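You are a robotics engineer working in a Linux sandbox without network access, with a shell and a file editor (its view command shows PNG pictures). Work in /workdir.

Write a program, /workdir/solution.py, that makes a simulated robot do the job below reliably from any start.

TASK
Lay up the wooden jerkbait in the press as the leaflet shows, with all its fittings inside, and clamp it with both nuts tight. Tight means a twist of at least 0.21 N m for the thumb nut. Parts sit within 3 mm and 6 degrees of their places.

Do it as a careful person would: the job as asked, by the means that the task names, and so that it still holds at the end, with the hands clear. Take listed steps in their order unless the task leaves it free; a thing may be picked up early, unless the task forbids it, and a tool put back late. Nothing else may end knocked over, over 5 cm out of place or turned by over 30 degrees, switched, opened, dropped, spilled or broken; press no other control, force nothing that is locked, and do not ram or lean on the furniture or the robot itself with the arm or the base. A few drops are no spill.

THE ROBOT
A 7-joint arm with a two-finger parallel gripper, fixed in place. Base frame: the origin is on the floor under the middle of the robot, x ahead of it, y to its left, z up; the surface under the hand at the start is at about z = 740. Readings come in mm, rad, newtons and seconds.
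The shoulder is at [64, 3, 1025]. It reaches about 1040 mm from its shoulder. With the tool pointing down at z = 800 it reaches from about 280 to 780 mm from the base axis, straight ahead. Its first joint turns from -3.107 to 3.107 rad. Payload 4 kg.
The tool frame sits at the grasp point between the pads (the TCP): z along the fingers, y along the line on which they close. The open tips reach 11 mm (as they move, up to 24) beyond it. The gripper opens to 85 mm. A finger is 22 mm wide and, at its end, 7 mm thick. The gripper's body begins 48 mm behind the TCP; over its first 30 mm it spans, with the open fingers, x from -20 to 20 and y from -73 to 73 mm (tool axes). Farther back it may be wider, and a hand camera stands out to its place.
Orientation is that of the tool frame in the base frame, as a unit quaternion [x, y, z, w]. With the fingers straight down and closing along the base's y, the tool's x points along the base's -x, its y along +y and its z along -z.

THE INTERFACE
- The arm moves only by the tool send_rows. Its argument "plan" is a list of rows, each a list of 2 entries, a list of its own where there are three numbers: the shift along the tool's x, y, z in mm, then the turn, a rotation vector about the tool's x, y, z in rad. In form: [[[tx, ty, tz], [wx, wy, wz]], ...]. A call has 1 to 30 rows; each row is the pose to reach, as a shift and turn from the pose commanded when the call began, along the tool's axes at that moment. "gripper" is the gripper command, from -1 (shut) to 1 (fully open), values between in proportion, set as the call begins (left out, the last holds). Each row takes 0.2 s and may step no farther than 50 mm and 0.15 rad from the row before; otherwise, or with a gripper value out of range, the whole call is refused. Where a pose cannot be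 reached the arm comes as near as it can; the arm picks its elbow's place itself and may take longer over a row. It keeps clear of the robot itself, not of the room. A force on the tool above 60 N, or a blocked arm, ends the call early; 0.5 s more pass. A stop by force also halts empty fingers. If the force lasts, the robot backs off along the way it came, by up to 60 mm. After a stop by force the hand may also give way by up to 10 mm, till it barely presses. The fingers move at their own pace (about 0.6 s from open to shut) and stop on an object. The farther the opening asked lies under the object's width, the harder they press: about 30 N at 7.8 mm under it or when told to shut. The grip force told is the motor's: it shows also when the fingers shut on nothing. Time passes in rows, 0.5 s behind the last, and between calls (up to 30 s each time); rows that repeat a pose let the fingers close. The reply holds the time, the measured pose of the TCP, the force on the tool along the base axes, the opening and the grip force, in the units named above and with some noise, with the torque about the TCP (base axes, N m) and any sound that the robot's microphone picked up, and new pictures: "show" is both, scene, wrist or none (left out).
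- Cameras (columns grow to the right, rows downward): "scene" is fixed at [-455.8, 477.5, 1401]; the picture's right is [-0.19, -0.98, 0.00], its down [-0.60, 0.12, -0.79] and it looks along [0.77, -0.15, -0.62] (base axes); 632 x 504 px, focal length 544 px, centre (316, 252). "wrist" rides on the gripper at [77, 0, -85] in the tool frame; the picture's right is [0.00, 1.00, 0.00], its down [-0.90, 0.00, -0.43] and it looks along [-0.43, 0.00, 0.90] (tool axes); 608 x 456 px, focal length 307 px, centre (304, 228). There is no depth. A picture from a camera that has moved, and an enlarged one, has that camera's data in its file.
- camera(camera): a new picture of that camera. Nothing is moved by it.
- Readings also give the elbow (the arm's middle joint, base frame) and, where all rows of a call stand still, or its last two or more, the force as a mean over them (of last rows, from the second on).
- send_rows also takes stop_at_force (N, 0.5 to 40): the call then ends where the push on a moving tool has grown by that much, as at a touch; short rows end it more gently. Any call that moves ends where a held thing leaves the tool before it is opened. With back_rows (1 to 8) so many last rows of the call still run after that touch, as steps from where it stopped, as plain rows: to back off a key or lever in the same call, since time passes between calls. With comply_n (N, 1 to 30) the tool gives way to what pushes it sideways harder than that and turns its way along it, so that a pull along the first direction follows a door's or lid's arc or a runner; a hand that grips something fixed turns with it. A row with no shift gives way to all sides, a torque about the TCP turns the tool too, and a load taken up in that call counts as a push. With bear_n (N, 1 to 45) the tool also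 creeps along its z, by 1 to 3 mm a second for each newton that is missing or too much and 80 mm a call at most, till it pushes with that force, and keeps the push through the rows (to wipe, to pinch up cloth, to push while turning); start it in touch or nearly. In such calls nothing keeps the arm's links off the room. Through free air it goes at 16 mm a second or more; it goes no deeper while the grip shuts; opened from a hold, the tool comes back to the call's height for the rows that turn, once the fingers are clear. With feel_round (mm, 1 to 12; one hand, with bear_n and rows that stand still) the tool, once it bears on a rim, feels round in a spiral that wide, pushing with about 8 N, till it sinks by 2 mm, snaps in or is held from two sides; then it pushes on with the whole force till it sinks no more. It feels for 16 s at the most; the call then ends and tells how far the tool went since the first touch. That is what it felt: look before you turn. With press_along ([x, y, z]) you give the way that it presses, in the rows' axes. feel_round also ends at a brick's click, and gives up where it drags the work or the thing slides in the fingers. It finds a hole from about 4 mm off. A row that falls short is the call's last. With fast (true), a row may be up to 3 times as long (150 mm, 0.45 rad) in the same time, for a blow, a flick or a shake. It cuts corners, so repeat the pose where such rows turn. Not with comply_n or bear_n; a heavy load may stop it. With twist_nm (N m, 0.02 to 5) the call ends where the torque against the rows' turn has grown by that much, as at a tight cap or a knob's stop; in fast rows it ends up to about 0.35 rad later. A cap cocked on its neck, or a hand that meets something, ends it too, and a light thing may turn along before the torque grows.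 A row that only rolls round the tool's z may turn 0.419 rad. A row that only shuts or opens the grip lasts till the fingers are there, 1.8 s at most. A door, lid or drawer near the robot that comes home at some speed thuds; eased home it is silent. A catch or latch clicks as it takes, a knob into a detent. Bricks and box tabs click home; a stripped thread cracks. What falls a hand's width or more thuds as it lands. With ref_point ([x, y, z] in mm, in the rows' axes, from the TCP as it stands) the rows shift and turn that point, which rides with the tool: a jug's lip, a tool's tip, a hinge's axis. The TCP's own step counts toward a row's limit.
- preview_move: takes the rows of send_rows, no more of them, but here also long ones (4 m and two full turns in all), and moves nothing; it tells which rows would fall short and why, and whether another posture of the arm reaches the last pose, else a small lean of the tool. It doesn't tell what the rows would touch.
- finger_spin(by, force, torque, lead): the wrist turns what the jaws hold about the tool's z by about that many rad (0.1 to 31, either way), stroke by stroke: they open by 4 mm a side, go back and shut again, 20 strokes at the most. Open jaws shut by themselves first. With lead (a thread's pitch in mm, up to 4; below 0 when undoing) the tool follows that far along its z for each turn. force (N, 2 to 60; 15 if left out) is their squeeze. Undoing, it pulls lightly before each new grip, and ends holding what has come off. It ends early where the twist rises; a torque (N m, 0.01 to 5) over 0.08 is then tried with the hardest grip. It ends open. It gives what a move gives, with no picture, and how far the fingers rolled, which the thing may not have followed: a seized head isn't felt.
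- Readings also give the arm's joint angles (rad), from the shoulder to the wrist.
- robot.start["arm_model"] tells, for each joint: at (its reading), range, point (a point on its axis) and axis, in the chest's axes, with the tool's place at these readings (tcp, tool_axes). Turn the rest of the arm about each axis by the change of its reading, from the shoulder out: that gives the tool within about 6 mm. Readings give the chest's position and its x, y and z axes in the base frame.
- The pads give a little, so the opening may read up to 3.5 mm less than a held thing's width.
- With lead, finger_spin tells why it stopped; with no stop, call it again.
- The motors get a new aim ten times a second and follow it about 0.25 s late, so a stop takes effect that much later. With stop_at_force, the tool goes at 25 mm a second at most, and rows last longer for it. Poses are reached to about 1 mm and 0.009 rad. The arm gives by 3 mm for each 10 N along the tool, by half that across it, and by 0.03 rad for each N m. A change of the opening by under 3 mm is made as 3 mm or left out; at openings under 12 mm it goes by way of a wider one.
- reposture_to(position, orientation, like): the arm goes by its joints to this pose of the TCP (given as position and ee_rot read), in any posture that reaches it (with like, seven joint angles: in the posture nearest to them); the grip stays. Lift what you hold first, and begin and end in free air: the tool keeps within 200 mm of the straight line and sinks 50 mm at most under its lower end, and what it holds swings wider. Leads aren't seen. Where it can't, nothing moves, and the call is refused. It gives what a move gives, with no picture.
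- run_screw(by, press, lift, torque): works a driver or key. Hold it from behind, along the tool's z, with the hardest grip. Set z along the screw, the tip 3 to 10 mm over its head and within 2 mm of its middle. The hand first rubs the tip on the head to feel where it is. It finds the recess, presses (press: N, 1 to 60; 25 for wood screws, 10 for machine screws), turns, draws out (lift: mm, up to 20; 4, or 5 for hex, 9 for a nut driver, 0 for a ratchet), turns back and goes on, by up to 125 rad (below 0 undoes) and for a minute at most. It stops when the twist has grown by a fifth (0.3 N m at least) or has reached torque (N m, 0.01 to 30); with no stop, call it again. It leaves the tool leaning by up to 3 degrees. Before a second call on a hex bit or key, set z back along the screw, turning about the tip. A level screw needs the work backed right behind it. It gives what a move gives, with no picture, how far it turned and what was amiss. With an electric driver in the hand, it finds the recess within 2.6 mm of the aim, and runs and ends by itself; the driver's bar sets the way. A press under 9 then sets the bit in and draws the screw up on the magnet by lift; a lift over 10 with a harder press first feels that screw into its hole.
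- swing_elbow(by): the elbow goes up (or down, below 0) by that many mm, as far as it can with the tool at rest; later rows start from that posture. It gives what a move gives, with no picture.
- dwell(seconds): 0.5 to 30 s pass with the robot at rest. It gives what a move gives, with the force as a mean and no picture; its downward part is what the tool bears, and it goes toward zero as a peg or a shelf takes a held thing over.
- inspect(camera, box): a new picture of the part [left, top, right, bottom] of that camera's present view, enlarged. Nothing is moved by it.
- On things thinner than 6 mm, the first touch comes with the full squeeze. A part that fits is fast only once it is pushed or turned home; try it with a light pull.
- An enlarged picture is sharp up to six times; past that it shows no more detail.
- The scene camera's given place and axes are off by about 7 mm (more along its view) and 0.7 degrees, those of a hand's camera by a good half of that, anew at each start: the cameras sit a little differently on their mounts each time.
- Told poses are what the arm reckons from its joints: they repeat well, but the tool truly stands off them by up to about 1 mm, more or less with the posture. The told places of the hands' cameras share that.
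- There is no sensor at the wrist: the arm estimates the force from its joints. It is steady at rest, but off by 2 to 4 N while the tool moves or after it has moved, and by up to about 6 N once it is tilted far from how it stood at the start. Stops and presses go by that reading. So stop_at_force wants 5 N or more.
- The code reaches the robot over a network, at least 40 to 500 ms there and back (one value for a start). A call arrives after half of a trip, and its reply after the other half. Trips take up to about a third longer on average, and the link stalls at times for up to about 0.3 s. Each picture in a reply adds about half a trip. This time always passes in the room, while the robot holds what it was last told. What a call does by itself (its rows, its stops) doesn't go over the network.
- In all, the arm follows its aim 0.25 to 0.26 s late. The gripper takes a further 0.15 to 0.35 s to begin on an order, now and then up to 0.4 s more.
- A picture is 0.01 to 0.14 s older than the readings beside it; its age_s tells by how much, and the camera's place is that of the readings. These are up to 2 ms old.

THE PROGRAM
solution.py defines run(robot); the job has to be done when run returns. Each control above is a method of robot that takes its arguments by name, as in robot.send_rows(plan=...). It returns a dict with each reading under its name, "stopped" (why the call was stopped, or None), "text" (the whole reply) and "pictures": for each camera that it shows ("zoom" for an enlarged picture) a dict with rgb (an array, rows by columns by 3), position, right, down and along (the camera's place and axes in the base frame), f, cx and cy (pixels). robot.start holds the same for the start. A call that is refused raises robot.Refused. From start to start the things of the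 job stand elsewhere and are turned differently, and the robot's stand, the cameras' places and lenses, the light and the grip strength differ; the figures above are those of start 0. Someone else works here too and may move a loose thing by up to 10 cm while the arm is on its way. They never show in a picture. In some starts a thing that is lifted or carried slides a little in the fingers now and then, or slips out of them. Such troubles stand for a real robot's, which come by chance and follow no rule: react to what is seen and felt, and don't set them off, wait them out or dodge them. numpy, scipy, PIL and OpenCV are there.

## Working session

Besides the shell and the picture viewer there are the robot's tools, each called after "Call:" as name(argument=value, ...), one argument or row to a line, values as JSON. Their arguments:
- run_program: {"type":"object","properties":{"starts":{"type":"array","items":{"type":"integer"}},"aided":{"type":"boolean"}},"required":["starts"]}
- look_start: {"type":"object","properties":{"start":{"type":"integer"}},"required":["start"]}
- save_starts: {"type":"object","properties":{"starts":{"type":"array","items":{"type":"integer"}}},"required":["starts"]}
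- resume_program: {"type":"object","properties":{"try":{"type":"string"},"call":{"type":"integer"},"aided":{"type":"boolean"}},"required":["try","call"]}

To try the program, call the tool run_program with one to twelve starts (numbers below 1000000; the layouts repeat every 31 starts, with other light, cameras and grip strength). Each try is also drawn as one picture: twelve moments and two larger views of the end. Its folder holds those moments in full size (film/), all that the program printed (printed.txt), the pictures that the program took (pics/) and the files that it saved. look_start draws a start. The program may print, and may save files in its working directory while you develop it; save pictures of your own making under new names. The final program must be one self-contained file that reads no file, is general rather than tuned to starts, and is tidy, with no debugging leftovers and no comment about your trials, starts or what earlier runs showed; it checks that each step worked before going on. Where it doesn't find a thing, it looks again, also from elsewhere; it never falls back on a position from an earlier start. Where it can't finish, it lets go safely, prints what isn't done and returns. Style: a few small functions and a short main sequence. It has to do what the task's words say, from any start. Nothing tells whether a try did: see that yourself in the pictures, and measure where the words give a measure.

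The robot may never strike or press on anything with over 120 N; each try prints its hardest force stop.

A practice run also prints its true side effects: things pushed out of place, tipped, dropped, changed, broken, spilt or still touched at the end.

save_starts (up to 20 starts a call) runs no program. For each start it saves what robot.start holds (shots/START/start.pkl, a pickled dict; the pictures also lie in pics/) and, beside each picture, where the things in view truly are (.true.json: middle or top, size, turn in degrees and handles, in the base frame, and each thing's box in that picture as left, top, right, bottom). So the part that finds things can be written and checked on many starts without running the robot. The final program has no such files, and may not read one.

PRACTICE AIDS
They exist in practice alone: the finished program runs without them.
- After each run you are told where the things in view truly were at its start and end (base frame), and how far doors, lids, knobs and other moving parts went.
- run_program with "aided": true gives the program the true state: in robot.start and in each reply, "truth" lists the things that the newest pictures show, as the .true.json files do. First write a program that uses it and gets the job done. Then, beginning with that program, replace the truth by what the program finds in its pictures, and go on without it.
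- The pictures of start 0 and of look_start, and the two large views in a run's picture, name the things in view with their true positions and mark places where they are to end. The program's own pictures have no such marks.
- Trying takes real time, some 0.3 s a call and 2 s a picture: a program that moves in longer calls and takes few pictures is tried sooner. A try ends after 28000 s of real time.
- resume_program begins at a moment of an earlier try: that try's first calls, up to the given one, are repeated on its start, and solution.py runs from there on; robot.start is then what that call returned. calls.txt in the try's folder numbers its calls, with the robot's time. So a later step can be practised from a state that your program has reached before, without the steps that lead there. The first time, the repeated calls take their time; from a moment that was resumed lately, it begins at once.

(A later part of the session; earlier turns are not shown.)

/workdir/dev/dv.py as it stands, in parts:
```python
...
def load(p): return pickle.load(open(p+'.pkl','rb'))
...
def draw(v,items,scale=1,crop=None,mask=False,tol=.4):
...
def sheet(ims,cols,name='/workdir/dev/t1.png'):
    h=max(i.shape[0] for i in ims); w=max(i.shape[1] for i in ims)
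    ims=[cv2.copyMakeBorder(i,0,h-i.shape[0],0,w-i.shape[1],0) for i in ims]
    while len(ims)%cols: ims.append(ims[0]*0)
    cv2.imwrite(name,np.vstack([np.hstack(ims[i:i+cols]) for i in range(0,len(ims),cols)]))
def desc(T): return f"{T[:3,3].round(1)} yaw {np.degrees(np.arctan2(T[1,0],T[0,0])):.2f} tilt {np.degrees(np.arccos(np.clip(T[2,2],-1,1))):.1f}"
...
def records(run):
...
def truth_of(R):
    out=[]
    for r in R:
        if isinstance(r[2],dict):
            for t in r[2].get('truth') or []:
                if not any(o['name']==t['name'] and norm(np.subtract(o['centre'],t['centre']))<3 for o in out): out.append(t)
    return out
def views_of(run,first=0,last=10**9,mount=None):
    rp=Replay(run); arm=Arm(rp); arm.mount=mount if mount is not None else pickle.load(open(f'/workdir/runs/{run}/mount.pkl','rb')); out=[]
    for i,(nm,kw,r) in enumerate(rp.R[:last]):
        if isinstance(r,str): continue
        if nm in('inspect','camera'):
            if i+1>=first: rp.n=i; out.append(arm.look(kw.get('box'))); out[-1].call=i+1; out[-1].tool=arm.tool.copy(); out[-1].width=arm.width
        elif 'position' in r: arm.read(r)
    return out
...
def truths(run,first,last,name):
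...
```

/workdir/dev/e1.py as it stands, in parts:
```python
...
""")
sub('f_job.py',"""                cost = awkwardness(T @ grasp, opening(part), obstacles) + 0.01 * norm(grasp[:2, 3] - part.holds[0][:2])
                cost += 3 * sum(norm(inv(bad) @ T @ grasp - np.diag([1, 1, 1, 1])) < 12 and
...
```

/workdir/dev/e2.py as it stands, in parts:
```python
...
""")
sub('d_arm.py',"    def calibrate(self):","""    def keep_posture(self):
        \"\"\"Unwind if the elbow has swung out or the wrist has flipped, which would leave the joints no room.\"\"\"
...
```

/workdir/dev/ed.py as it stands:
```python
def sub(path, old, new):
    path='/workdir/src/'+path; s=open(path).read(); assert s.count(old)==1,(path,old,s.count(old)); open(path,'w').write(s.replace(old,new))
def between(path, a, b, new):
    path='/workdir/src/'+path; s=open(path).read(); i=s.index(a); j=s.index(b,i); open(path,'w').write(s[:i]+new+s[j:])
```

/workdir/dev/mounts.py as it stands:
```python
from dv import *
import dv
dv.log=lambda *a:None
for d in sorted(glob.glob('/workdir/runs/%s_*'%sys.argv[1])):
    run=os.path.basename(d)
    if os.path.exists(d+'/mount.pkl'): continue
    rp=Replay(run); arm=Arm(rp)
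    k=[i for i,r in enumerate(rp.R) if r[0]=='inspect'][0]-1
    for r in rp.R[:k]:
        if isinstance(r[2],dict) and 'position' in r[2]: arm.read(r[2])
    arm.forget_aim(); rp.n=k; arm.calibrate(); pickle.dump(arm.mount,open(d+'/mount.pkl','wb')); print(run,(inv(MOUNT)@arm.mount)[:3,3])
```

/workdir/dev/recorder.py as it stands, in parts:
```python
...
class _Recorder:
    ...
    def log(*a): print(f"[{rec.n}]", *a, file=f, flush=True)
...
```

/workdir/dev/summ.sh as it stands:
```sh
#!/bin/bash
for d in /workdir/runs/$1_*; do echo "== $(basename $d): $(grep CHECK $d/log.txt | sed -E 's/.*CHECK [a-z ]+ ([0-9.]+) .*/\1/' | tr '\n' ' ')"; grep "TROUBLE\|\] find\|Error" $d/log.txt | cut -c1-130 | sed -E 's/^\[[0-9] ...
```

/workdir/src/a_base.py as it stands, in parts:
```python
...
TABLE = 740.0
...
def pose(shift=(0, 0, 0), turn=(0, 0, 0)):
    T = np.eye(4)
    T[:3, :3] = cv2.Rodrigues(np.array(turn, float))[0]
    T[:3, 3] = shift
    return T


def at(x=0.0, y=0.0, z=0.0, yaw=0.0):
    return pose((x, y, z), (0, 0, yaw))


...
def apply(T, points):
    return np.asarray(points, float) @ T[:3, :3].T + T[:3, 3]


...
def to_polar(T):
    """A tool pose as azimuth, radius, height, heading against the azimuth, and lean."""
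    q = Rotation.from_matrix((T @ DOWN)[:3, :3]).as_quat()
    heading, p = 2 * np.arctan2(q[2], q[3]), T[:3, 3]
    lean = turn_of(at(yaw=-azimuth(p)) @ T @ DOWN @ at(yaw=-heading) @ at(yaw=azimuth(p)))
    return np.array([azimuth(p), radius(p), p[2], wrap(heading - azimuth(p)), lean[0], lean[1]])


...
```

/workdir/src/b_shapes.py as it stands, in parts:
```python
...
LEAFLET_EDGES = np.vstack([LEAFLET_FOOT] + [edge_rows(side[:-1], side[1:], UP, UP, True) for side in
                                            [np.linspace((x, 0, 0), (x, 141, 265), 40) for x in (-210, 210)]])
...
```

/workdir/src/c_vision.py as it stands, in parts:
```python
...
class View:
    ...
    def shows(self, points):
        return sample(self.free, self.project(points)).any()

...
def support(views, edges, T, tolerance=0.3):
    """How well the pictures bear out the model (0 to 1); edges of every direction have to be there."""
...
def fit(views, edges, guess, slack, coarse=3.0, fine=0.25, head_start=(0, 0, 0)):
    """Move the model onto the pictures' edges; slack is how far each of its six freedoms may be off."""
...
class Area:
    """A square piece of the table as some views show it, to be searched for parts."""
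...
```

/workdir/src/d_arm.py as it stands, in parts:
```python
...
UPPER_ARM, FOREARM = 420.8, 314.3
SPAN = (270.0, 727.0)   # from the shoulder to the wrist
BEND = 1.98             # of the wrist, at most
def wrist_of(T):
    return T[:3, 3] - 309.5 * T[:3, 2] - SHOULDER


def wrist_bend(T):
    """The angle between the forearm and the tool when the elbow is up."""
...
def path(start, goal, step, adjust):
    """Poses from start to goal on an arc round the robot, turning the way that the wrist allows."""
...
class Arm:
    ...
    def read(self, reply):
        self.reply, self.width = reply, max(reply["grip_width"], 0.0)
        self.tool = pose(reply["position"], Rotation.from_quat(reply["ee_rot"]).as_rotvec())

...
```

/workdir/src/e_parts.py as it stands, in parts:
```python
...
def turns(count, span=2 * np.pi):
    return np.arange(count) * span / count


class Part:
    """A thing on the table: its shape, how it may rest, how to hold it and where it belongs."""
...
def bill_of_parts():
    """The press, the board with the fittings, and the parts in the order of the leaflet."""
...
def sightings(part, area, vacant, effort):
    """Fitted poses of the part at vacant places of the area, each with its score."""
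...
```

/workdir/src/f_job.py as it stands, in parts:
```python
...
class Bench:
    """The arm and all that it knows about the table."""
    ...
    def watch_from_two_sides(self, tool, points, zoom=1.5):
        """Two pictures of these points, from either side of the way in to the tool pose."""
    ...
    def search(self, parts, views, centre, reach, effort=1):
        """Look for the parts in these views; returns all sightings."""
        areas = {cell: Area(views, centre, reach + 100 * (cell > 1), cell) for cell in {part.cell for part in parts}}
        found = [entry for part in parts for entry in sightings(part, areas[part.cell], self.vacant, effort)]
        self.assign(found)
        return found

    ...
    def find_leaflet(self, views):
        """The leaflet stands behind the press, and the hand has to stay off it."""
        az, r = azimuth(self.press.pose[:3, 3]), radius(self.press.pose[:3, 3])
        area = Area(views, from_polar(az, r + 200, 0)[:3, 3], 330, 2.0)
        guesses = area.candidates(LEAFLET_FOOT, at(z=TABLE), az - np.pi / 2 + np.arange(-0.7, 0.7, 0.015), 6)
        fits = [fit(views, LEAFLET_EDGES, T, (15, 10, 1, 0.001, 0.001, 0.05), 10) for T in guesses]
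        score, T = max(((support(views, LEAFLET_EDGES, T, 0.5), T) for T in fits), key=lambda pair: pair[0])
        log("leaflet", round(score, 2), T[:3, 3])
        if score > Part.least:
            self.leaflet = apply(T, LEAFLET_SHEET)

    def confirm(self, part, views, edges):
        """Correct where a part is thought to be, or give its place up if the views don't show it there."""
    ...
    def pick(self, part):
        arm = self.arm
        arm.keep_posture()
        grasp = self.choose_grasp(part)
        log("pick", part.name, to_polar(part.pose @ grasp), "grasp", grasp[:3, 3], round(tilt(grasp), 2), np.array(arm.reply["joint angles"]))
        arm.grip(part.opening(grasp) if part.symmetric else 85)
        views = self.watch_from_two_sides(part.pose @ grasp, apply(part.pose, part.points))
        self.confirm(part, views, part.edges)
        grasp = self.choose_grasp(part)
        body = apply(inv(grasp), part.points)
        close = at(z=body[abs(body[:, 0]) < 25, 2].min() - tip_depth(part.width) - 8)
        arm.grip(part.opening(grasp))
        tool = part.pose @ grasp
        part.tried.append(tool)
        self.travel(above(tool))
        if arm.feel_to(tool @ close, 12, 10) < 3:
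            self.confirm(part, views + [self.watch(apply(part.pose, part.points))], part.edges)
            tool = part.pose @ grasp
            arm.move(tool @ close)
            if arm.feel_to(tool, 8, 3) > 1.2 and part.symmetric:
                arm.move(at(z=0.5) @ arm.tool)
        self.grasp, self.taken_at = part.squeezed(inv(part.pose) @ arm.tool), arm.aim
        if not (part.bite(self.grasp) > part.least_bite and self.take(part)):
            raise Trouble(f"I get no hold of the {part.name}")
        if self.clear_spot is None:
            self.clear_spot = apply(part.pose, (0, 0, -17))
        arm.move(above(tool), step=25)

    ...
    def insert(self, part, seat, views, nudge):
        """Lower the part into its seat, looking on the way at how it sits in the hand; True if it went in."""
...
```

Call:
run_program(
  starts=[160,191,152,120,143,99,104,106,97,114],
  aided=true,
)

```text
start 160: the program ran to its end; ended at 577 s after 319 calls; force stops 0; side effects: none; picture: runs/029_start160/film.png
truly, at the start (base frame, mm): glue press middle [475.0, 323.0, 777.0], turned -124.0 degrees; grooved lure half middle [193.0, 453.0, 757.0], turned -59.0 degrees; wire harness middle [325.0, 531.0, 762.0], turned -59.0 degrees; large lead weight middle [729.0, 138.0, 759.0], turned -85.0 degrees; medium lead weight middle [547.0, 161.0, 759.0], turned -112.0 degrees; small lead weight middle [646.0, 137.0, 759.0], turned -155.0 degrees; red rattle middle [689.0, 135.0, 759.0], turned 93.0 degrees; beech dowel middle [663.0, 225.0, 753.0], turned -8.0 degrees; beech dowel middle [587.0, 179.0, 753.0], turned 166.0 degrees; plain lure half middle [262.0, 494.0, 757.0], turned -59.0 degrees; clamp bar middle [712.0, 36.0, 763.0],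 turned 44.0 degrees; thumb nut middle [638.0, 186.0, 757.0], turned -46.0 degrees; thumb nut middle [690.0, 77.0, 757.0], turned -34.0 degrees; weights board middle [650.0, 101.0, 747.0], turned -46.0 degrees
truly, at the end (base frame, mm): glue press middle [475.0, 323.0, 777.0], turned -124.0 degrees; grooved lure half middle [476.0, 324.0, 763.0], turned -124.0 degrees; wire harness middle [462.0, 333.0, 770.0], turned -124.0 degrees; large lead weight middle [472.0, 342.0, 774.0], turned -43.0 degrees; medium lead weight middle [492.0, 369.0, 774.0], turned -86.0 degrees; small lead weight middle [458.0, 320.0, 774.0], turned -144.0 degrees; red rattle middle [492.0, 323.0, 774.0], turned 60.0 degrees; beech dowel middle [194.0, 453.0, 753.0], turned -61.0 degrees; beech dowel middle [587.0, 179.0, 753.0], turned 166.0 degrees; plain lure half middle [262.0, 494.0, 757.0], turned -59.0 degrees; clamp bar middle [712.0, 36.0, 763.0], turned 44.0 degrees; thumb nut middle [638.0, 186.0, 757.0], turned -46.0 degrees; thumb nut middle [690.0, 77.0, 757.0], turned -34.0 degrees; jerkbait board middle [266.0, 496.0, 750.0], turned -59.0 degrees
Stopped: the arm fell short. Not done: head dowel, tail dowel, plain half, clamp bar, head nut, tail nut.
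calls 319 cpu 65

start 191: the program ran to its end; ended at 903 s after 456 calls; force stops 0; side effects: none; picture: runs/029_start191/film.png
truly, at the start (base frame, mm): glue press middle [475.0, 323.0, 777.0], turned -124.0 degrees; grooved lure half middle [193.0, 453.0, 757.0], turned -59.0 degrees; wire harness middle [325.0, 531.0, 762.0], turned -59.0 degrees; large lead weight middle [729.0, 138.0, 759.0], turned -85.0 degrees; medium lead weight middle [547.0, 161.0, 759.0], turned -112.0 degrees; small lead weight middle [646.0, 137.0, 759.0], turned -155.0 degrees; red rattle middle [689.0, 135.0, 759.0], turned 93.0 degrees; beech dowel middle [663.0, 225.0, 753.0], turned -8.0 degrees; beech dowel middle [587.0, 179.0, 753.0], turned 166.0 degrees; plain lure half middle [262.0, 494.0, 757.0], turned -59.0 degrees; clamp bar middle [712.0, 36.0, 763.0], turned 44.0 degrees; thumb nut middle [638.0, 186.0, 757.0], turned -46.0 degrees; thumb nut middle [690.0, 77.0, 757.0], turned -34.0 degrees; weights board middle [650.0, 101.0, 747.0], turned -46.0 degrees
truly, at the end (base frame, mm): glue press middle [475.0, 323.0, 777.0], turned -124.0 degrees; grooved lure half middle [476.0, 323.0, 763.0], turned -124.0 degrees; wire harness middle [463.0, 333.0, 770.0], turned -124.0 degrees; large lead weight middle [471.0, 341.0, 774.0], turned -43.0 degrees; medium lead weight middle [492.0, 368.0, 774.0], turned -87.0 degrees; small lead weight middle [458.0, 319.0, 774.0], turned -125.0 degrees; red rattle middle [492.0, 323.0, 774.0], turned 60.0 degrees; beech dowel middle [194.0, 453.0, 753.0], turned -61.0 degrees; beech dowel middle [587.0, 179.0, 753.0], turned 166.0 degrees; plain lure half middle [262.0, 494.0, 757.0], turned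 -59.0 degrees; clamp bar middle [712.0, 36.0, 763.0], turned 44.0 degrees; thumb nut middle [638.0, 186.0, 757.0], turned -46.0 degrees; thumb nut middle [690.0, 77.0, 757.0], turned -34.0 degrees; jerkbait board middle [266.0, 496.0, 750.0], turned -59.0 degrees
Stopped: the arm fell short. Not done: head dowel, tail dowel, plain half, clamp bar, head nut, tail nut.
calls 456 cpu 85

start 152: the program ran to its end; ended at 1389 s after 823 calls; force stops 0; side effects: none; picture: runs/029_start152/film.png
truly, at the start (base frame, mm): glue press middle [439.0, 381.0, 777.0], turned 118.0 degrees; grooved lure half middle [54.0, 584.0, 757.0], turned 148.0 degrees; wire harness middle [226.0, 645.0, 762.0], turned -46.0 degrees; large lead weight middle [527.0, 203.0, 747.0], turned -135.0 degrees; medium lead weight middle [609.0, 118.0, 759.0], turned 115.0 degrees; small lead weight middle [512.0, 154.0, 759.0], turned -150.0 degrees; red rattle middle [691.0, 101.0, 759.0], turned -14.0 degrees; beech dowel middle [624.0, 139.0, 759.0], turned 52.0 degrees; beech dowel middle [604.0, 255.0, 759.0], turned 47.0 degrees; plain lure half middle [174.0, 595.0, 757.0], turned -46.0 degrees; clamp bar middle [756.0, 101.0, 762.0], turned -135.0 degrees; thumb nut middle [578.0, 230.0, 757.0], turned 58.0 degrees; thumb nut middle [645.0, 214.0, 757.0], turned 173.0 degrees
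truly, at the end (base frame, mm): glue press middle [439.0, 381.0, 777.0], turned 117.0 degrees; grooved lure half middle [438.0, 382.0, 763.0], turned 117.0 degrees; wire harness middle [454.0, 390.0, 770.0], turned 117.0 degrees; plain lure half middle [438.0, 381.0, 780.0], turned 117.0 degrees; clamp bar middle [438.0, 381.0, 797.0], turned 117.0 degrees; thumb nut middle [501.0, 261.0, 813.0], turned 84.0 degrees; thumb nut middle [377.0, 501.0, 813.0], turned 171.0 degrees; weights board middle [612.0, 99.0, 747.0], turned -45.0 degrees; jerkbait leaflet middle [600.0, 572.0, 873.0], turned -39.0 degrees
The jerkbait is laid up and both nuts are tight.
calls 823 cpu 78

start 120: the program ran to its end; ended at 1049 s after 670 calls; force stops 0; side effects: none; picture: runs/029_start120/film.png
truly, at the start (base frame, mm): glue press middle [356.0, 419.0, 777.0], turned -147.0 degrees; grooved lure half middle [115.0, 549.0, 757.0], turned -44.0 degrees; wire harness middle [220.0, 660.0, 762.0], turned -44.0 degrees; large lead weight middle [537.0, 198.0, 747.0], turned -133.0 degrees; medium lead weight middle [665.0, 126.0, 759.0], turned -92.0 degrees; small lead weight middle [642.0, 162.0, 759.0], turned 107.0 degrees; red rattle middle [727.0, 177.0, 759.0], turned -154.0 degrees; beech dowel middle [593.0, 229.0, 759.0], turned 10.0 degrees; beech dowel middle [701.0, 159.0, 759.0], turned -10.0 degrees; plain lure half middle [170.0, 607.0, 757.0], turned -44.0 degrees; clamp bar middle [722.0, 68.0, 763.0], turned 51.0 degrees; thumb nut middle [629.0, 207.0, 757.0], turned -39.0 degrees; thumb nut middle [659.0, 245.0, 757.0], turned 172.0 degrees; jerkbait board middle [174.0, 611.0, 750.0], turned -44.0 degrees
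truly, at the end (base frame, mm): glue press middle [356.0, 419.0, 777.0], turned -147.0 degrees; grooved lure half middle [357.0, 419.0, 763.0], turned -147.0 degrees; wire harness middle [347.0, 433.0, 770.0], turned -147.0 degrees; plain lure half middle [357.0, 419.0, 780.0], turned -147.0 degrees; clamp bar middle [356.0, 420.0, 797.0], turned 33.0 degrees; thumb nut middle [469.0, 493.0, 813.0], turned -63.0 degrees; thumb nut middle [244.0, 345.0, 813.0], turned 177.0 degrees; jerkbait board middle [174.0, 611.0, 750.0], turned -44.0 degrees; jerkbait leaflet middle [699.0, 523.0, 873.0], turned -53.0 degrees
The jerkbait is laid up and both nuts are tight.
calls 670 cpu 72

start 143: the program ran to its end; ended at 1106 s after 679 calls; force stops 0; side effects: none; picture: runs/029_start143/film.png
truly, at the start (base frame, mm): glue press middle [381.0, 325.0, 777.0], turned 146.0 degrees; grooved lure half middle [81.0, 479.0, 757.0], turned -47.0 degrees; wire harness middle [193.0, 582.0, 762.0], turned -47.0 degrees; large lead weight middle [492.0, 133.0, 759.0], turned 57.0 degrees; medium lead weight middle [639.0, 197.0, 759.0], turned 175.0 degrees; small lead weight middle [615.0, 124.0, 759.0], turned -62.0 degrees; red rattle middle [570.0, 186.0, 759.0], turned -105.0 degrees; beech dowel middle [739.0, 116.0, 759.0], turned -39.0 degrees; beech dowel middle [572.0, -17.0, 758.0], turned -82.0 degrees; plain lure half middle [139.0, 533.0, 757.0], turned -47.0 degrees; clamp bar middle [680.0, 23.0, 763.0], turned 40.0 degrees; thumb nut middle [601.0, 226.0, 757.0], turned -6.0 degrees; thumb nut middle [683.0, 155.0, 757.0], turned 41.0 degrees; weights board middle [622.0, 92.0, 747.0], turned -50.0 degrees
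truly, at the end (base frame, mm): glue press middle [380.0, 324.0, 777.0], turned 146.0 degrees; grooved lure half middle [381.0, 324.0, 763.0], turned 147.0 degrees; wire harness middle [390.0, 338.0, 770.0], turned 146.0 degrees; plain lure half middle [381.0, 325.0, 780.0], turned 146.0 degrees; clamp bar middle [381.0, 325.0, 797.0], turned -34.0 degrees; thumb nut middle [493.0, 250.0, 813.0], turned -29.0 degrees; thumb nut middle [268.0, 399.0, 813.0], turned 55.0 degrees; weights board middle [622.0, 92.0, 747.0], turned -50.0 degrees; jerkbait leaflet middle [658.0, 490.0, 873.0], turned -43.0 degrees
The jerkbait is laid up and both nuts are tight.
calls 679 cpu 78

start 99: the program ran to its end; ended at 1045 s after 679 calls; force stops 0; side effects: none; picture: runs/029_start99/film.png
truly, at the start (base frame, mm): glue press middle [369.0, 416.0, 777.0], turned -5.0 degrees; grooved lure half middle [56.0, 601.0, 757.0], turned -47.0 degrees; wire harness middle [168.0, 705.0, 762.0], turned -47.0 degrees; large lead weight middle [533.0, 229.0, 759.0], turned 5.0 degrees; medium lead weight middle [628.0, 212.0, 759.0], turned 121.0 degrees; small lead weight middle [581.0, 221.0, 759.0], turned 42.0 degrees; red rattle middle [610.0, 161.0, 759.0], turned 20.0 degrees; beech dowel middle [655.0, 193.0, 759.0], turned 4.0 degrees; beech dowel middle [505.0, 250.0, 759.0], turned 84.0 degrees; plain lure half middle [115.0, 655.0, 757.0], turned -47.0 degrees; clamp bar middle [633.0, 114.0, 763.0], turned 43.0 degrees; thumb nut middle [609.0, 289.0, 757.0], turned -27.0 degrees; thumb nut middle [536.0, 298.0, 757.0], turned -62.0 degrees; weights board middle [572.0, 180.0, 747.0], turned -47.0 degrees
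truly, at the end (base frame, mm): glue press middle [368.0, 416.0, 777.0], turned -5.0 degrees; grooved lure half middle [369.0, 417.0, 763.0], turned -5.0 degrees; wire harness middle [368.0, 399.0, 770.0], turned -5.0 degrees; plain lure half middle [369.0, 417.0, 780.0], turned -5.0 degrees; clamp bar middle [369.0, 416.0, 797.0], turned -5.0 degrees; thumb nut middle [503.0, 405.0, 813.0], turned -57.0 degrees; thumb nut middle [234.0, 427.0, 813.0], turned -54.0 degrees; jerkbait board middle [118.0, 659.0, 750.0], turned -47.0 degrees
The jerkbait is laid up and both nuts are tight.
calls 679 cpu 75

start 104: the program ran to its end; ended at 1034 s after 639 calls; force stops 0; side effects: none; picture: runs/029_start104/film.png
truly, at the start (base frame, mm): glue press middle [334.0, 407.0, 777.0], turned -26.0 degrees; grooved lure half middle [-45.0, 607.0, 757.0], turned 155.0 degrees; wire harness middle [108.0, 708.0, 762.0], turned -29.0 degrees; large lead weight middle [582.0, 259.0, 759.0], turned -158.0 degrees; medium lead weight middle [688.0, 169.0, 759.0], turned 9.0 degrees; small lead weight middle [546.0, 177.0, 759.0], turned -95.0 degrees; red rattle middle [609.0, 238.0, 759.0], turned 158.0 degrees; beech dowel middle [563.0, 230.0, 759.0], turned 154.0 degrees; beech dowel middle [394.0, 181.0, 759.0], turned 88.0 degrees; plain lure half middle [72.0, 645.0, 757.0], turned -29.0 degrees; clamp bar middle [551.0, 51.0, 763.0], turned -43.0 degrees; thumb nut middle [532.0, 290.0, 757.0], turned -68.0 degrees; thumb nut middle [580.0, 200.0, 757.0], turned -43.0 degrees; jerkbait board middle [75.0, 649.0, 750.0], turned -29.0 degrees
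truly, at the end (base frame, mm): glue press middle [333.0, 407.0, 777.0], turned -26.0 degrees; grooved lure half middle [333.0, 407.0, 763.0], turned -26.0 degrees; wire harness middle [326.0, 391.0, 770.0], turned -26.0 degrees; plain lure half middle [334.0, 407.0, 780.0], turned -26.0 degrees; clamp bar middle [334.0, 406.0, 797.0], turned -26.0 degrees; thumb nut middle [212.0, 466.0, 813.0], turned -19.0 degrees; thumb nut middle [455.0, 348.0, 813.0], turned -63.0 degrees; jerkbait board middle [75.0, 649.0, 750.0], turned -29.0 degrees
The jerkbait is laid up and both nuts are tight.
calls 639 cpu 70

start 106: the program ran to its end; ended at 1094 s after 640 calls; force stops 0; side effects: none; picture: runs/029_start106/film.png
truly, at the start (base frame, mm): glue press middle [423.0, 289.0, 777.0], turned -136.0 degrees; grooved lure half middle [182.0, 427.0, 757.0], turned -21.0 degrees; wire harness middle [238.0, 569.0, 762.0], turned -21.0 degrees; large lead weight middle [593.0, 219.0, 759.0], turned 166.0 degrees; medium lead weight middle [597.0, 135.0, 759.0], turned 99.0 degrees; small lead weight middle [701.0, 155.0, 759.0], turned 72.0 degrees; red rattle middle [558.0, 175.0, 759.0], turned 77.0 degrees; beech dowel middle [513.0, 137.0, 759.0], turned 21.0 degrees; beech dowel middle [670.0, 63.0, 759.0], turned 114.0 degrees; plain lure half middle [211.0, 502.0, 757.0], turned -21.0 degrees; clamp bar middle [694.0, 30.0, 763.0], turned 47.0 degrees; thumb nut middle [641.0, 94.0, 757.0], turned -61.0 degrees; thumb nut middle [708.0, 109.0, 757.0], turned -33.0 degrees; weights board middle [628.0, 91.0, 747.0], turned -43.0 degrees
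truly, at the end (base frame, mm): glue press middle [422.0, 289.0, 777.0], turned -136.0 degrees; grooved lure half middle [423.0, 289.0, 763.0], turned -136.0 degrees; wire harness middle [412.0, 302.0, 770.0], turned -136.0 degrees; plain lure half middle [424.0, 290.0, 780.0], turned -136.0 degrees; clamp bar middle [423.0, 289.0, 797.0], turned -136.0 degrees; thumb nut middle [325.0, 195.0, 813.0], turned -15.0 degrees; jerkbait board middle [213.0, 506.0, 750.0], turned -21.0 degrees; weights board middle [628.0, 91.0, 747.0], turned -43.0 degrees; jerkbait leaflet middle [621.0, 574.0, 873.0], turned -52.0 degrees
The jerkbait is laid up and both nuts are tight.
calls 640 cpu 70

start 97: the program ran to its end; ended at 216 s after 244 calls; force stops 0; side effects: none; picture: runs/029_start97/film.png
truly, at the start (base frame, mm): glue press middle [339.0, 594.0, 777.0], turned -113.0 degrees; grooved lure half middle [90.0, 709.0, 757.0], turned -41.0 degrees; wire harness middle [190.0, 824.0, 762.0], turned -41.0 degrees; large lead weight middle [599.0, 362.0, 759.0], turned 164.0 degrees; medium lead weight middle [639.0, 281.0, 759.0], turned 149.0 degrees; small lead weight middle [582.0, 319.0, 759.0], turned -48.0 degrees; red rattle middle [615.0, 249.0, 761.0], turned -45.0 degrees; beech dowel middle [520.0, 358.0, 759.0], turned 41.0 degrees; plain lure half middle [143.0, 769.0, 757.0], turned -41.0 degrees; clamp bar middle [672.0, 228.0, 763.0], turned 45.0 degrees; thumb nut middle [618.0, 431.0, 757.0], turned -55.0 degrees; thumb nut middle [651.0, 320.0, 757.0], turned -45.0 degrees; weights board middle [608.0, 291.0, 747.0], turned -45.0 degrees
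truly, at the end (base frame, mm): glue press middle [339.0, 594.0, 777.0], turned -113.0 degrees; grooved lure half middle [90.0, 709.0, 757.0], turned -41.0 degrees; wire harness middle [190.0, 824.0, 762.0], turned -41.0 degrees; large lead weight middle [599.0, 362.0, 759.0], turned 164.0 degrees; medium lead weight middle [639.0, 281.0, 759.0], turned 149.0 degrees; small lead weight middle [582.0, 319.0, 759.0], turned -48.0 degrees; red rattle middle [615.0, 249.0, 761.0], turned -45.0 degrees; plain lure half middle [143.0, 769.0, 757.0], turned -41.0 degrees; clamp bar middle [672.0, 228.0, 763.0], turned 45.0 degrees; thumb nut middle [651.0, 320.0, 757.0], turned -45.0 degrees; jerkbait board middle [146.0, 773.0, 750.0], turned -41.0 degrees
Stopped: I can't get at the grooved half. Not done: grooved half, wire harness, medium weight, large weight, small weight, rattle, head dowel, tail dowel, plain half, clamp bar, head nut, tail nut.
calls 244 cpu 67

start 114: the program ran to its end; ended at 1169 s after 650 calls; force stops 0; side effects: none; picture: runs/029_start114/film.png
truly, at the start (base frame, mm): glue press middle [437.0, 541.0, 777.0], turned 171.0 degrees; grooved lure half middle [120.0, 718.0, 757.0], turned -60.0 degrees; wire harness middle [252.0, 794.0, 762.0], turned -60.0 degrees; large lead weight middle [596.0, 366.0, 759.0], turned 59.0 degrees; medium lead weight middle [666.0, 348.0, 759.0], turned -86.0 degrees; small lead weight middle [512.0, 268.0, 759.0], turned 11.0 degrees; red rattle middle [586.0, 300.0, 759.0], turned -35.0 degrees; beech dowel middle [642.0, 245.0, 759.0], turned 83.0 degrees; beech dowel middle [680.0, 242.0, 759.0], turned -116.0 degrees; plain lure half middle [189.0, 758.0, 757.0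], turned -60.0 degrees; clamp bar middle [704.0, 177.0, 763.0], turned 46.0 degrees; thumb nut middle [623.0, 324.0, 757.0], turned -44.0 degrees; thumb nut middle [705.0, 319.0, 757.0], turned 44.0 degrees
truly, at the end (base frame, mm): glue press middle [437.0, 541.0, 777.0], turned 171.0 degrees; grooved lure half middle [437.0, 541.0, 763.0], turned 171.0 degrees; wire harness middle [440.0, 558.0, 770.0], turned 171.0 degrees; plain lure half middle [436.0, 541.0, 780.0], turned 172.0 degrees; clamp bar middle [436.0, 541.0, 797.0], turned -9.0 degrees; thumb nut middle [570.0, 519.0, 813.0], turned -52.0 degrees; thumb nut middle [304.0, 563.0, 813.0], turned 52.0 degrees; weights board middle [639.0, 239.0, 747.0], turned -44.0 degrees
The jerkbait is laid up and both nuts are tight.
calls 650 cpu 69
```

```bash
cd /workdir; dev/summ.sh 029 | grep -v "find press" | cut -c1-140 | sed -E 's/^\[[0-9]+\] (TROUBLE the arm fell|find grooved)/\1/' | uniq | head -50; head -24 runs/029_start97/log.txt | cut -c1-170
```

```text
== 029_start104: 0.93 0.63 0.25 0.17 0.33 0.31 0.33 0.43 0.58 1.61 7.87 0.38 6.56 0.76 
== 029_start106: 0.98 1.13 0.11 0.42 0.12 0.18 0.32 0.2 1.12 1.27 6.57 0.9 6.4 0.98 
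== 029_start114: 1.39 0.81 0.49 0.28 0.43 0.35 1.02 0.21 0.71 1.05 7.58 0.32 7.29 0.34 
== 029_start120: 0.83 0.58 0.5 0.44 0.3 0.38 0.28 0.04 0.59 1.21 6.78 0.86 6.82 0.53 
TROUBLE I can't get at the large weight
[158] find large weight [624.49  35.05 750.26]
== 029_start143: 0.84 1.25 0.43 0.31 0.5 0.47 0.14 0.39 0.72 1.2 7.85 0.51 6.72 0.56 
[228] TROUBLE the rattle is not where I expected it
[230] find rattle [570.96 185.83 759.92]
== 029_start152: 1.13 1.07 0.36 0.39 0.19 0.3 0.37 0.73 1.32 1.06 7.96 0.28 6.39 1.0 
[158] find large weight [612.63  99.24 747.87]
[373] TROUBLE the plain half is not where I expected it
[375] find plain half [173.42 594.84 750.06]
[405] TROUBLE stopped in row 6: the held thing left the tool; the commanded pose is now the measured one
[406] find plain half [165.4 529.1 880.6]
== 029_start160: 1.42 0.44 0.33 0.52 0.26 0.32 
TROUBLE the arm fell short
== 029_start191: 1.2 15.61 1.28 0.25 0.52 0.38 0.51 
[116] TROUBLE stopped in row 5: the held thing left the tool; the commanded pose is now the measured one
[118] find wire harness [473.4 321.9 820.7]
TROUBLE I can't get at the wire harness
[174] find wire harness [473.4 321.9 820.7]
TROUBLE the arm fell short
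== 029_start97: 
TROUBLE I can't get at the grooved half
find grooved half [ 89.45 706.88 765.03]
TROUBLE I can't get at the grooved half
find grooved half [ 89.45 706.88 765.03]
TROUBLE I can't get at the grooved half
find grooved half [ 89.45 706.88 765.03]
TROUBLE I can't get at the grooved half
find grooved half [ 89.45 706.88 765.03]
TROUBLE I can't get at the grooved half
find grooved half [ 89.45 706.88 765.03]
TROUBLE I can't get at the grooved half
find grooved half [ 89.45 706.88 765.03]
TROUBLE I can't get at the grooved half
find grooved half [ 89.45 706.88 765.03]
TROUBLE I can't get at the grooved half
find grooved half [ 89.45 706.88 765.03]
TROUBLE I can't get at the grooved half
find grooved half [ 89.45 706.88 765.03]
TROUBLE I can't get at the grooved half
find grooved half [ 89.45 706.88 765.03]
TROUBLE I can't get at the grooved half
find grooved half [ 89.45 706.88 765.03]
TROUBLE I can't get at the grooved half
== 029_start99: 1.15 0.94 0.29 0.2 0.56 0.24 0.4 0.4 0.54 0.5 7.17 0.22 6.6 0.78 
[135] TROUBLE the medium weight is not where I expected it
[137] find medium weight [627.15 212.32 759.58]
[11] calibration 0.8517393235257806 [ 4.55  5.4  -5.82] [ 5.93 -2.3   3.57]
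[11] find press [375.38 473.13 790.  ]
[26] found press 0.79 [338.21 593.11 770.59] 0.0
[51] found grooved half 0.85 [ 89.45 706.88 765.03] 0.0
[51] found clamp bar 0.84 [670.53 227.73 754.33] 0.0
[51] found press 0.78 [338.52 592.72 771.95] 0.0
[51] found fittings board 0.75 [608.   291.08 747.24] 0.01
[51] found plain half 0.65 [141.93 767.91 747.36] 0.01
[51] wall [669.66 -37.1  739.45] [212.13 679.72  31.18] [188.81 275.41]
[51] leaflet 0.64 [124.58 506.46 738.87]
[66] found head dowel 0.65 [611.46 338.12 759.14] 0.01
[66] found medium weight 0.65 [638.25 281.5  757.62] 0.01
[66] found small weight 0.64 [580.99 318.97 759.45] 0.01
[66] found large weight 0.61 [597.32 362.18 759.16] 0.02
[66] found head nut 0.6 [650.23 320.04 747.77] 0.05
[66] found tail dowel 0.6 [518.33 358.02 759.78] 0.01
[66] found tail nut 0.57 [616.73 430.44 748.95] 0.02
[66] found rattle 0.56 [613.65 249.12 760.71] 0.05
[66] TROUBLE I can't get at the grooved half
[67] find grooved half [ 89.45 706.88 765.03]
[82] found grooved half 0.78 [ 89.47 707.19 764.42] 0.01
[82] TROUBLE I can't get at the grooved half
[83] find grooved half [ 89.45 706.88 765.03]
[98] found grooved half 0.68 [ 89.69 707.63 763.01] 0.02
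```

```bash
cd /workdir && awk '/pick head dowel/{f=1} f' runs/029_start160/log.txt | cut -c1-190 | head -24;  cat > /tmp/a.py <<'E'
exec(open('/workdir/dev/dv.py').read())
s,R=records('029_start160')
for i in range(266,284):
    n,k,r=R[i]
    if isinstance(r,dict) and 'position' in r:
        T=pose(r['position'],Rotation.from_quat(r['ee_rot']).as_rotvec()); print(i+1,n,len(k.get('plan',[])),to_polar(T),np.array(r['joint angles']),round(norm(wrist_of(T))),round(wrist_bend(T),2),[l for l in r['text'].split('\n') if 'short' in l or 'limit' in l][:1])
    else: print(i+1,n,r if isinstance(r,str) else '')
E
python3 /tmp/a.py | cut -c1-330
```

```text
[250] pick head dowel [  0.37 648.98 773.9    1.07  -0.    -0.  ] grasp [-20.68   0.13  10.07] 1.57 [ 0.64  0.49 -0.22  1.91  0.34  0.48 -0.46]
[255]   confirm head dowel 0.71 shift [-0.41 -0.38 -0.08] at [663.  225.4 753.1] tilt 1.569 colour 0.0
[258]   feel None short -0.06 [0.2, -0.1, 0.4]
[259]   confirm head dowel 0.69 shift [-0.02 -0.02  0.2 ] at [662.97 225.38 753.3 ] tilt 1.569 colour 0.0
[261]   feel None short -0.01 [0.9, -0.4, 0.1]
[262]   width 7.7 25.0
[268]   feel None short 0.45 [-0.2, 0.2, 0.5]
[270] pick head dowel [  1.31 459.36 771.97  -0.81  -0.7   -0.67] grasp [-18.29  -0.07  19.33] 0.6 [ 1.13  0.63 -0.2   1.67  0.15  0.85 -0.9 ]
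[272] TROUBLE the arm fell short
[274] pick head dowel [  1.31 459.36 771.97  -0.81  -0.7   -0.67] grasp [-18.29  -0.07  19.33] 0.6 [ 1.29  0.32 -0.04  1.56  0.01  1.26 -0.01]
[276] TROUBLE the arm fell short
[278] pick head dowel [  1.31 459.36 771.97  -0.81  -0.7   -0.67] grasp [-18.29  -0.07  19.33] 0.6 [ 1.3   0.32 -0.04  1.56  0.02  1.26 -0.01]
[280] TROUBLE the arm fell short
[282] pick head dowel [  1.31 459.36 771.97  -0.81  -0.7   -0.67] grasp [-18.29  -0.07  19.33] 0.6 [ 1.29  0.31 -0.05  1.57  0.02  1.26 -0.01]
[284] TROUBLE the arm fell short
[286] pick head dowel [  1.31 459.36 771.97  -0.81  -0.7   -0.67] grasp [-18.29  -0.07  19.33] 0.6 [ 1.29  0.32 -0.06  1.56  0.02  1.26 -0.01]
[288] TROUBLE the arm fell short
[290] pick head dowel [  1.31 459.36 771.97  -0.81  -0.7   -0.67] grasp [-18.29  -0.07  19.33] 0.6 [ 1.3   0.31 -0.04  1.57  0.02  1.26 -0.01]
[292] TROUBLE the arm fell short
[294] pick head dowel [  1.31 459.36 771.97  -0.81  -0.7   -0.67] grasp [-18.29  -0.07  19.33] 0.6 [ 1.3   0.32 -0.04  1.56  0.02  1.27 -0.01]
[296] TROUBLE the arm fell short
[298] pick head dowel [  1.31 459.36 771.97  -0.81  -0.7   -0.67] grasp [-18.29  -0.07  19.33] 0.6 [ 1.3   0.32 -0.04  1.56  0.02  1.27 -0.02]
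[300] TROUBLE the arm fell short
[302] pick head dowel [  1.31 459.36 771.97  -0.81  -0.7   -0.67] grasp [-18.29  -0.07  19.33] 0.6 [ 1.3   0.32 -0.04  1.56  0.02  1.27 -0.01]
267 send_rows 3 [  1.27 479.21 788.9   -0.77   0.     0.  ] [ 1.15  0.74 -0.18  1.72  0.18  0.7  -0.92] 485 0.7 []
268 send_rows 12 [  1.27 480.06 774.3   -0.77   0.     0.  ] [ 1.15  0.76 -0.17  1.72  0.18  0.67 -0.92] 484 0.66 []
269 send_rows 1 [  1.27 479.87 773.3   -0.77   0.     0.  ] [ 1.15  0.77 -0.17  1.72  0.18  0.67 -0.92] 484 0.66 []
270 send_rows 7 [  1.27 479.22 848.8   -0.77   0.     0.  ] [ 1.13  0.63 -0.2   1.67  0.15  0.85 -0.9 ] 498 0.85 []
271 send_rows 1 [  1.27 479.12 848.5   -0.77   0.     0.  ] [ 1.14  0.64 -0.2   1.67  0.15  0.85 -0.9 ] 498 0.85 []
272 send_rows 12 [  1.33 380.32 879.9   -0.82  -0.63  -0.57] [ 2.83  0.94  1.34  2.42 -0.8   0.14 -0.51] 288 0.85 ["out of reach, approached as far as the arm can: row 9 (row 9: the arm would meet the robot's body; short by 15.0 mm and 0.122 rad)"]
273 send_rows 1 [  1.32 380.03 880.1   -0.82  -0.62  -0.57] [ 2.83  0.94  1.34  2.42 -0.8   0.14 -0.51] 288 0.85 []
274 reposture_to 0 [   1.32  430.07 1019.9    -0.     -0.      0.  ] [ 1.29  0.32 -0.04  1.56  0.01  1.26 -0.01] 527 1.26 []
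275 send_rows 1 [   1.32  429.92 1019.9     0.     -0.      0.  ] [ 1.29  0.32 -0.04  1.56  0.01  1.26 -0.01] 527 1.26 []
276 send_rows 13 [  1.33 375.26 901.4   -0.7   -0.6   -0.56] [ 1.37  0.58 -0.82  2.36  1.44  1.26 -2.65] 290 0.84 ["out of reach, approached as far as the arm can: row 9 (row 9: the arm would meet the robot's body; short by 8.0 mm and 0.07 rad)"]
277 send_rows 1 [  1.33 375.26 901.3   -0.7   -0.6   -0.56] [ 1.36  0.58 -0.82  2.36  1.44  1.26 -2.65] 291 0.84 []
278 reposture_to 0 [   1.33  430.27 1020.3    -0.     -0.     -0.  ] [ 1.3   0.32 -0.04  1.56  0.02  1.26 -0.01] 527 1.26 []
279 send_rows 1 [   1.33  430.29 1020.     -0.     -0.      0.  ] [ 1.3   0.32 -0.04  1.56  0.02  1.26 -0.01] 527 1.26 []
280 send_rows 13 [  1.33 374.05 900.2   -0.71  -0.61  -0.56] [ 1.39  0.59 -0.81  2.37  1.44  1.27 -2.68] 289 0.85 ["out of reach, approached as far as the arm can: row 9 (row 9: the arm would meet the robot's body; short by 7.0 mm and 0.052 rad)"]
281 send_rows 1 [  1.33 373.98 900.    -0.71  -0.61  -0.56] [ 1.39  0.59 -0.81  2.37  1.44  1.27 -2.68] 289 0.85 []
282 reposture_to 0 [   1.33  430.19 1020.2     0.      0.     -0.  ] [ 1.29  0.31 -0.05  1.57  0.02  1.26 -0.01] 526 1.26 []
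283 send_rows 1 [   1.33  430.07 1020.3     0.      0.     -0.  ] [ 1.29  0.31 -0.05  1.57  0.02  1.26 -0.01] 526 1.26 []
284 send_rows 13 [  1.33 372.91 898.8   -0.71  -0.61  -0.56] [ 1.51  0.53 -0.64  2.37  1.43  1.16 -2.67] 287 0.85 ["out of reach, approached as far as the arm can: row 9 (row 9: the arm would meet the robot's body; short by 6.0 mm and 0.052 rad)"]
```

```bash
cd /workdir && (cd dev; python3 mounts.py 029 >/dev/null 2>&1); cat > /tmp/e.py <<'E'
import sys; sys.path.insert(0,'/workdir/dev')
from ed import *
sub('f_job.py','''az - np.pi / 2 + np.arange(-0.7, 0.7, 0.015), 6)
        fits = [fit(views, LEAFLET_EDGES, T, (15, 10, 1, 0.001, 0.001, 0.05), 10) for T in guesses]
        score, T = max(((support(views, LEAFLET_EDGES, T, 0.5), T) for T in fits), key=lambda pair: pair[0])
''','''az - np.pi / 2 + np.arange(-0.7, 0.7, 0.015), 100)
        behind = [T for T in guesses if -400 < (inv(T) @ self.press.pose)[1, 3] < -60][:10]
        fits = [fit(views, LEAFLET_EDGES, T, (15, 10, 1, 0.001, 0.001, 0.05), 10) for T in behind]
        T = max(fits, key=lambda T: support(views, LEAFLET_EDGES, T, 0.5), default=self.press.pose)
        score = support(views, LEAFLET_EDGES, T, 0.5)
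''')
sub('d_arm.py','SPAN = (270.0, 727.0)','SPAN = (320.0, 727.0)')
sub('f_job.py','''        views = self.watch_from_two_sides(part.pose @ grasp, apply(part.pose, part.points))
        self.confirm(part, views, part.edges)
''','''        part.tried.append(part.pose @ grasp)
        views = self.watch_from_two_sides(part.tried[-1], apply(part.pose, part.points))
        part.tried.pop()
        self.confirm(part, views, part.edges)
''')
E
python3 /tmp/e.py; cat > dev/t_leaf.py <<'E'
from dv import *
import dv,re
class R: start=pickle.load(open('/workdir/shots/0/start.pkl','rb'))
for d in sorted(glob.glob('/workdir/runs/028_*')+glob.glob('/workdir/runs/029_*')+glob.glob('/workdir/runs/027_*'))[int(sys.argv[1])::2]:
    run=os.path.basename(d); L=open(d+'/log.txt').read()
    if run=='028_start98': continue
    m=list(re.finditer(r'\[(\d+)\] found press [\d.]+ \[(.*)\]',L))[-1]; p=np.array(m[2].split(),float); n=int(m[1])
    V=views_of(run,n-25,n)[-20:]; b=Bench(R); b.press.pose=at(*p); o=[]
    dv.log=lambda *a:o.extend(a); b.find_leaflet(V)
    s,Rr=records(run); t=[t['centre'] for t in truth_of(Rr[:70]) if 'leaflet' in t['name']]
    print(run[4:],o[1],o[2].round(),'mid',b.leaflet.mean(0).round()[:2] if len(b.leaflet) else None,'true',t[:1],'old',re.search(r'leaflet ([\d.]+)',L)[1],flush=True)
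E
cd dev; python3 t_leaf.py 0 > /tmp/w0 2>&1 & python3 /workdir/dev/t_leaf.py 1 > /tmp/w1 2>&1; wait; cat /tmp/w0 /tmp/w1
```

```text
start112 0.68 [593. 420. 742.] mid [641. 472.] true [[658.0, 490.0, 873.0]] old 0.68
start67 0.79 [590. 499. 743.] mid [645. 543.] true [[664.0, 560.0, 873.0]] old 0.79
start72 0.72 [522. 471. 742.] mid [565. 527.] true [[579.0, 546.0, 873.0]] old 0.72
start80 0.59 [586. 499. 742.] mid [637. 547.] true [[649.0, 571.0, 873.0]] old 0.59
start89 0.53 [624. 466. 741.] mid [680. 509.] true [[699.0, 523.0, 873.0]] old 0.53
start102 0.55 [624. 571. 741.] mid [673. 621.] true [[690.0, 639.0, 873.0]] old 0.55
start129 0.7 [590. 500. 741.] mid [645. 544.] true [[664.0, 560.0, 873.0]] old 0.7
start33 0.42 [526. 537. 740.] mid None true [[606.0, 588.0, 873.0]] old 0.42
start57 0.81 [557. 486. 743.] mid [611. 530.] true [[631.0, 547.0, 873.0]] old 0.81
start61 0.47 [418. 583. 742.] mid [469. 632.] true [[487.0, 646.0, 873.0]] old 0.47
start104 0.57 [460. 607. 741.] mid [521. 644.] true [[546.0, 649.0, 873.0]] old 0.57
start114 0.86 [574. 695. 741.] mid [629. 739.] true [[657.0, 743.0, 873.0]] old 0.29
start143 0.78 [594. 420. 744.] mid [641. 472.] true [[658.0, 490.0, 873.0]] old 0.78
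start160 0.67 [591. 502. 742.] mid [646. 546.] true [[664.0, 560.0, 873.0]] old 0.67
start97 0.0 [ 226. 1064.  740.] mid None true [] old 0.64
start62 0.78 [508. 489. 742.] mid [555. 542.] true [[571.0, 561.0, 873.0]] old 0.78
start71 0.67 [841. 450. 740.] mid [890. 501.] true [[690.0, 639.0, 873.0]] old 0.63
start73 0.7 [466. 600. 742.] mid [526. 636.] true [[546.0, 649.0, 873.0]] old 0.7
start82 0.6 [565. 681. 739.] mid [621. 723.] true [[639.0, 739.0, 873.0]] old 0.38
start90 0.67 [540. 498. 742.] mid [585. 553.] true [[600.0, 572.0, 873.0]] old 0.67
start121 0.73 [539. 498. 743.] mid [584. 553.] true [[600.0, 572.0, 873.0]] old 0.73
start133 0.56 [550. 643. 739.] mid [599. 694.] true [[690.0, 639.0, 873.0]] old 0.56
start45 0.58 [640. 429. 739.] mid [689. 480.] true [[704.0, 497.0, 873.0]] old 0.58
start60 0.66 [629. 458. 742.] mid [682. 504.] true [[701.0, 521.0, 873.0]] old 0.66
start106 0.81 [547. 515. 744.] mid [602. 559.] true [[621.0, 574.0, 873.0]] old 0.81
start120 0.52 [624. 465. 741.] mid [680. 507.] true [[699.0, 523.0, 873.0]] old 0.52
start152 0.77 [539. 499. 742.] mid [584. 553.] true [[600.0, 572.0, 873.0]] old 0.77
start191 0.58 [595. 492. 742.] mid [650. 536.] true [[664.0, 560.0, 873.0]] old 0.58
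start99 0.87 [475. 647. 742.] mid [531. 690.] true [[551.0, 705.0, 873.0]] old 0.87
```

```bash
cd /workdir && grep -B3 -A6 "can't get at the large" runs/029_start120/log.txt | cut -c1-150; grep "found large" runs/029_start120/log.txt;  grep "\[66\] found\|found large" runs/029_start152/log.txt | cut -c1-80; awk '/place wire harness/{f=1} /pick medium/{f=0} f' runs/029_start191/log.txt | cut -c1-160
```

```text
[157]   host grooved half 0.75 0.68 shift [-0.26 -0.19 -0.38] at [356.69 418.31 772.37] tilt 0.0
[157]   confirm medium weight 0.84 shift [ 0.47  0.15 -0.02] at [388.71 454.19 774.36] tilt 0.0 colour 0.0
[157] CHECK medium weight 0.5 [-0.48  0.14 -0.02]
[157] TROUBLE I can't get at the large weight
[158] find large weight [624.49  35.05 750.26]
[188] found large weight 0.75 [535.97 198.07 747.58] 1.55
[188] pick large weight [  0.43 508.05 763.6   -1.18  -0.88  -0.37] grasp [-15.67  -0.02  19.05] 0.6 [ 0.24  0.04  0.19  2.02 -0.03  0.66  0.03]
[193]   confirm large weight 0.76 shift [ 0.96  0.86 -0.59] at [536.94 198.93 746.99] tilt 1.569 colour 0.0
[196]   feel None short 0.15 [-0.7, 0.3, 3.1]
[197]   confirm large weight 0.78 shift [ 0.11 -0.01 -0.02] at [537.05 198.92 746.97] tilt 1.566 colour 0.0
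[66] found large weight 0.46 [624.49  35.05 750.26] 0.28
[188] found large weight 0.75 [535.97 198.07 747.58] 1.55
[66] found medium weight 0.6 [608.4  118.49 760.58] 0.01
[66] found head dowel 0.6 [624.03 139.52 760.75] 0.01
[66] found head nut 0.58 [577.58 229.8  750.46] 0.01
[66] found tail dowel 0.57 [603.48 254.59 760.78] 0.03
[66] found small weight 0.56 [511.44 154.73 761.46] 0.02
[66] found rattle 0.56 [690.71 101.13 759.69] 0.02
[66] found tail nut 0.55 [644.92 213.59 750.27] 0.04
[188] found large weight 0.49 [526.1  204.4  745.81] 1.54
[110] place wire harness [  0.66 523.81 794.26   0.32  -0.     0.  ]
[114]   host grooved half 0.82 0.78 shift [0.56 0.25 1.22] at [475.22 322.69 773.35] tilt 0.0
[115]   in hand 1.0 0.54 moved [0.5  0.09 0.13] [-5.84 -0.03  2.04]
[116] TROUBLE stopped in row 5: the held thing left the tool; the commanded pose is now the measured one
[118] find wire harness [473.4 321.9 820.7]
[173] found wire harness 0.35 [641.41 592.42 767.77] 0.04
[173] TROUBLE I can't get at the wire harness
[174] find wire harness [473.4 321.9 820.7]
[229] found wire harness 0.36 [472.64 324.21 769.53] 0.07
[233]   host grooved half 0.81 0.78 shift [-0.68  0.01 -0.58] at [474.53 322.7  772.77] tilt 0.0
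[233]   confirm wire harness 0.55 shift [-6.1   4.82 -1.61] at [466.54 329.04 767.93] tilt 0.078 colour 0.0
[233] CHECK wire harness 15.61 [ -0.78 -10.17  -2.84]
[233] pick wire harness [  0.68 521.79 791.73   0.32   0.15  -0.32] grasp [ 2.79  2.37 23.59] 0.41 [ 0.78  0.46 -0.06  1.96  0.19  0.43 -0.33]
[238]   confirm wire harness 0.63 shift [-0.11 -0.34  4.22] at [466.43 328.7  772.15] tilt 0.17 colour 0.0
[241]   feel None short -0.6 [0.8, -1.7, 1.1]
[242]   confirm wire harness 0.68 shift [-0.27  0.2   1.03] at [466.17 328.9  773.18] tilt 0.219 colour 0.0
[244]   feel None short 1.78 [-0.6, -0.2, 4.8]
[245]   width 2.1 22.3
[247] place wire harness [  0.66 523.12 800.38   0.32   0.13  -0.38]
[251]   host grooved half 0.83 0.81 shift [ 0.57 -0.34  0.13] at [475.1  322.36 772.9 ] tilt 0.0
[252]   in hand 1.0 0.68 moved [0.32 0.12 0.34] [-42.29  -0.18 -19.71]
[255]   in hand 1.0 0.51 moved [-0.14 -0.13 -0.3 ] [-42.45   0.2  -19.95]
[255]   host grooved half 0.8 0.67 shift [0.02 0.11 0.01] at [475.12 322.47 772.91] tilt 0.0
[257]   feel None short -0.59 [0.7, -1.5, 0.4]
[263]   host grooved half 0.83 0.81 shift [ 0.07 -0.01 -0.19] at [475.19 322.46 772.73] tilt 0.0
[263]   confirm wire harness 0.7 shift [ 0.83  0.38 -3.67] at [476.22 322.83 770.45] tilt 0.0 colour 0.0
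[263] CHECK wire harness 1.28 [-0.89  0.65 -0.28]
```

```bash
cd /workdir && cat > /tmp/a.py <<'E'
exec(open('/workdir/dev/dv.py').read())
log=lambda *a:None
press,board,parts=bill_of_parts(); h=parts[1]
V=views_of('029_start191',119,133); print(len(V))
truths('029_start191',118,135,'harness')
for hs in ([22,6],[32],[36]):
  for sl in (Part.slack,(8,8,5,.25,.08,.1)):
    h.rests=[(at(z=TABLE+z),turns(180)) for z in hs]; h.slack=sl
    F=sorted(sightings(h,Area(V,np.array([473.4,321.9]),300,2.0),lambda *a:True,3),key=lambda e:-e[0])
    print(hs,sl,[(round(float(f[0]),2),desc(f[1])) for f in F[:2]])
T=F[0][1]
sheet([draw(v,[(h.edges,T)],crop=(T[:3,3],260)) for v in V if v.shows(T[None,:3,3])][:4],4)
E
python3 /tmp/a.py
```

```text
12
118 [('wire harn', [453.0, 339.0, 770.0], -123.0, 11)]
[22, 6] (8, 8, 5, 0.05, 0.08, 0.1) [(0.28, '[435.3 343.  756. ] yaw 56.93 tilt 2.4'), (0.27, '[475.2 323.6 764. ] yaw -124.04 tilt 2.9')]
[22, 6] (8, 8, 5, 0.25, 0.08, 0.1) [(0.29, '[435.1 342.8 755.2] yaw 56.77 tilt 7.6'), (0.27, '[475.2 323.6 763.9] yaw -124.04 tilt 4.3')]
[32] (8, 8, 5, 0.05, 0.08, 0.1) [(0.33, '[478.1 408.5 766.3] yaw 56.56 tilt 8.1'), (0.29, '[539.  377.2 771.4] yaw -120.30 tilt 1.3')]
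[32] (8, 8, 5, 0.25, 0.08, 0.1) [(0.4, '[478.8 408.3 757.6] yaw 56.25 tilt 26.4'), (0.29, '[539.1 377.4 772.1] yaw -120.28 tilt 3.5')]
[36] (8, 8, 5, 0.05, 0.08, 0.1) [(0.33, '[473.4 324.2 774.5] yaw -117.64 tilt 3.0'), (0.33, '[477.9 408.4 767.4] yaw 56.62 tilt 7.2')]
[36] (8, 8, 5, 0.25, 0.08, 0.1) [(0.4, '[478.8 408.3 758.1] yaw 56.26 tilt 26.3'), (0.33, '[513.8 460.6 764.5] yaw 55.97 tilt 25.3')]
```

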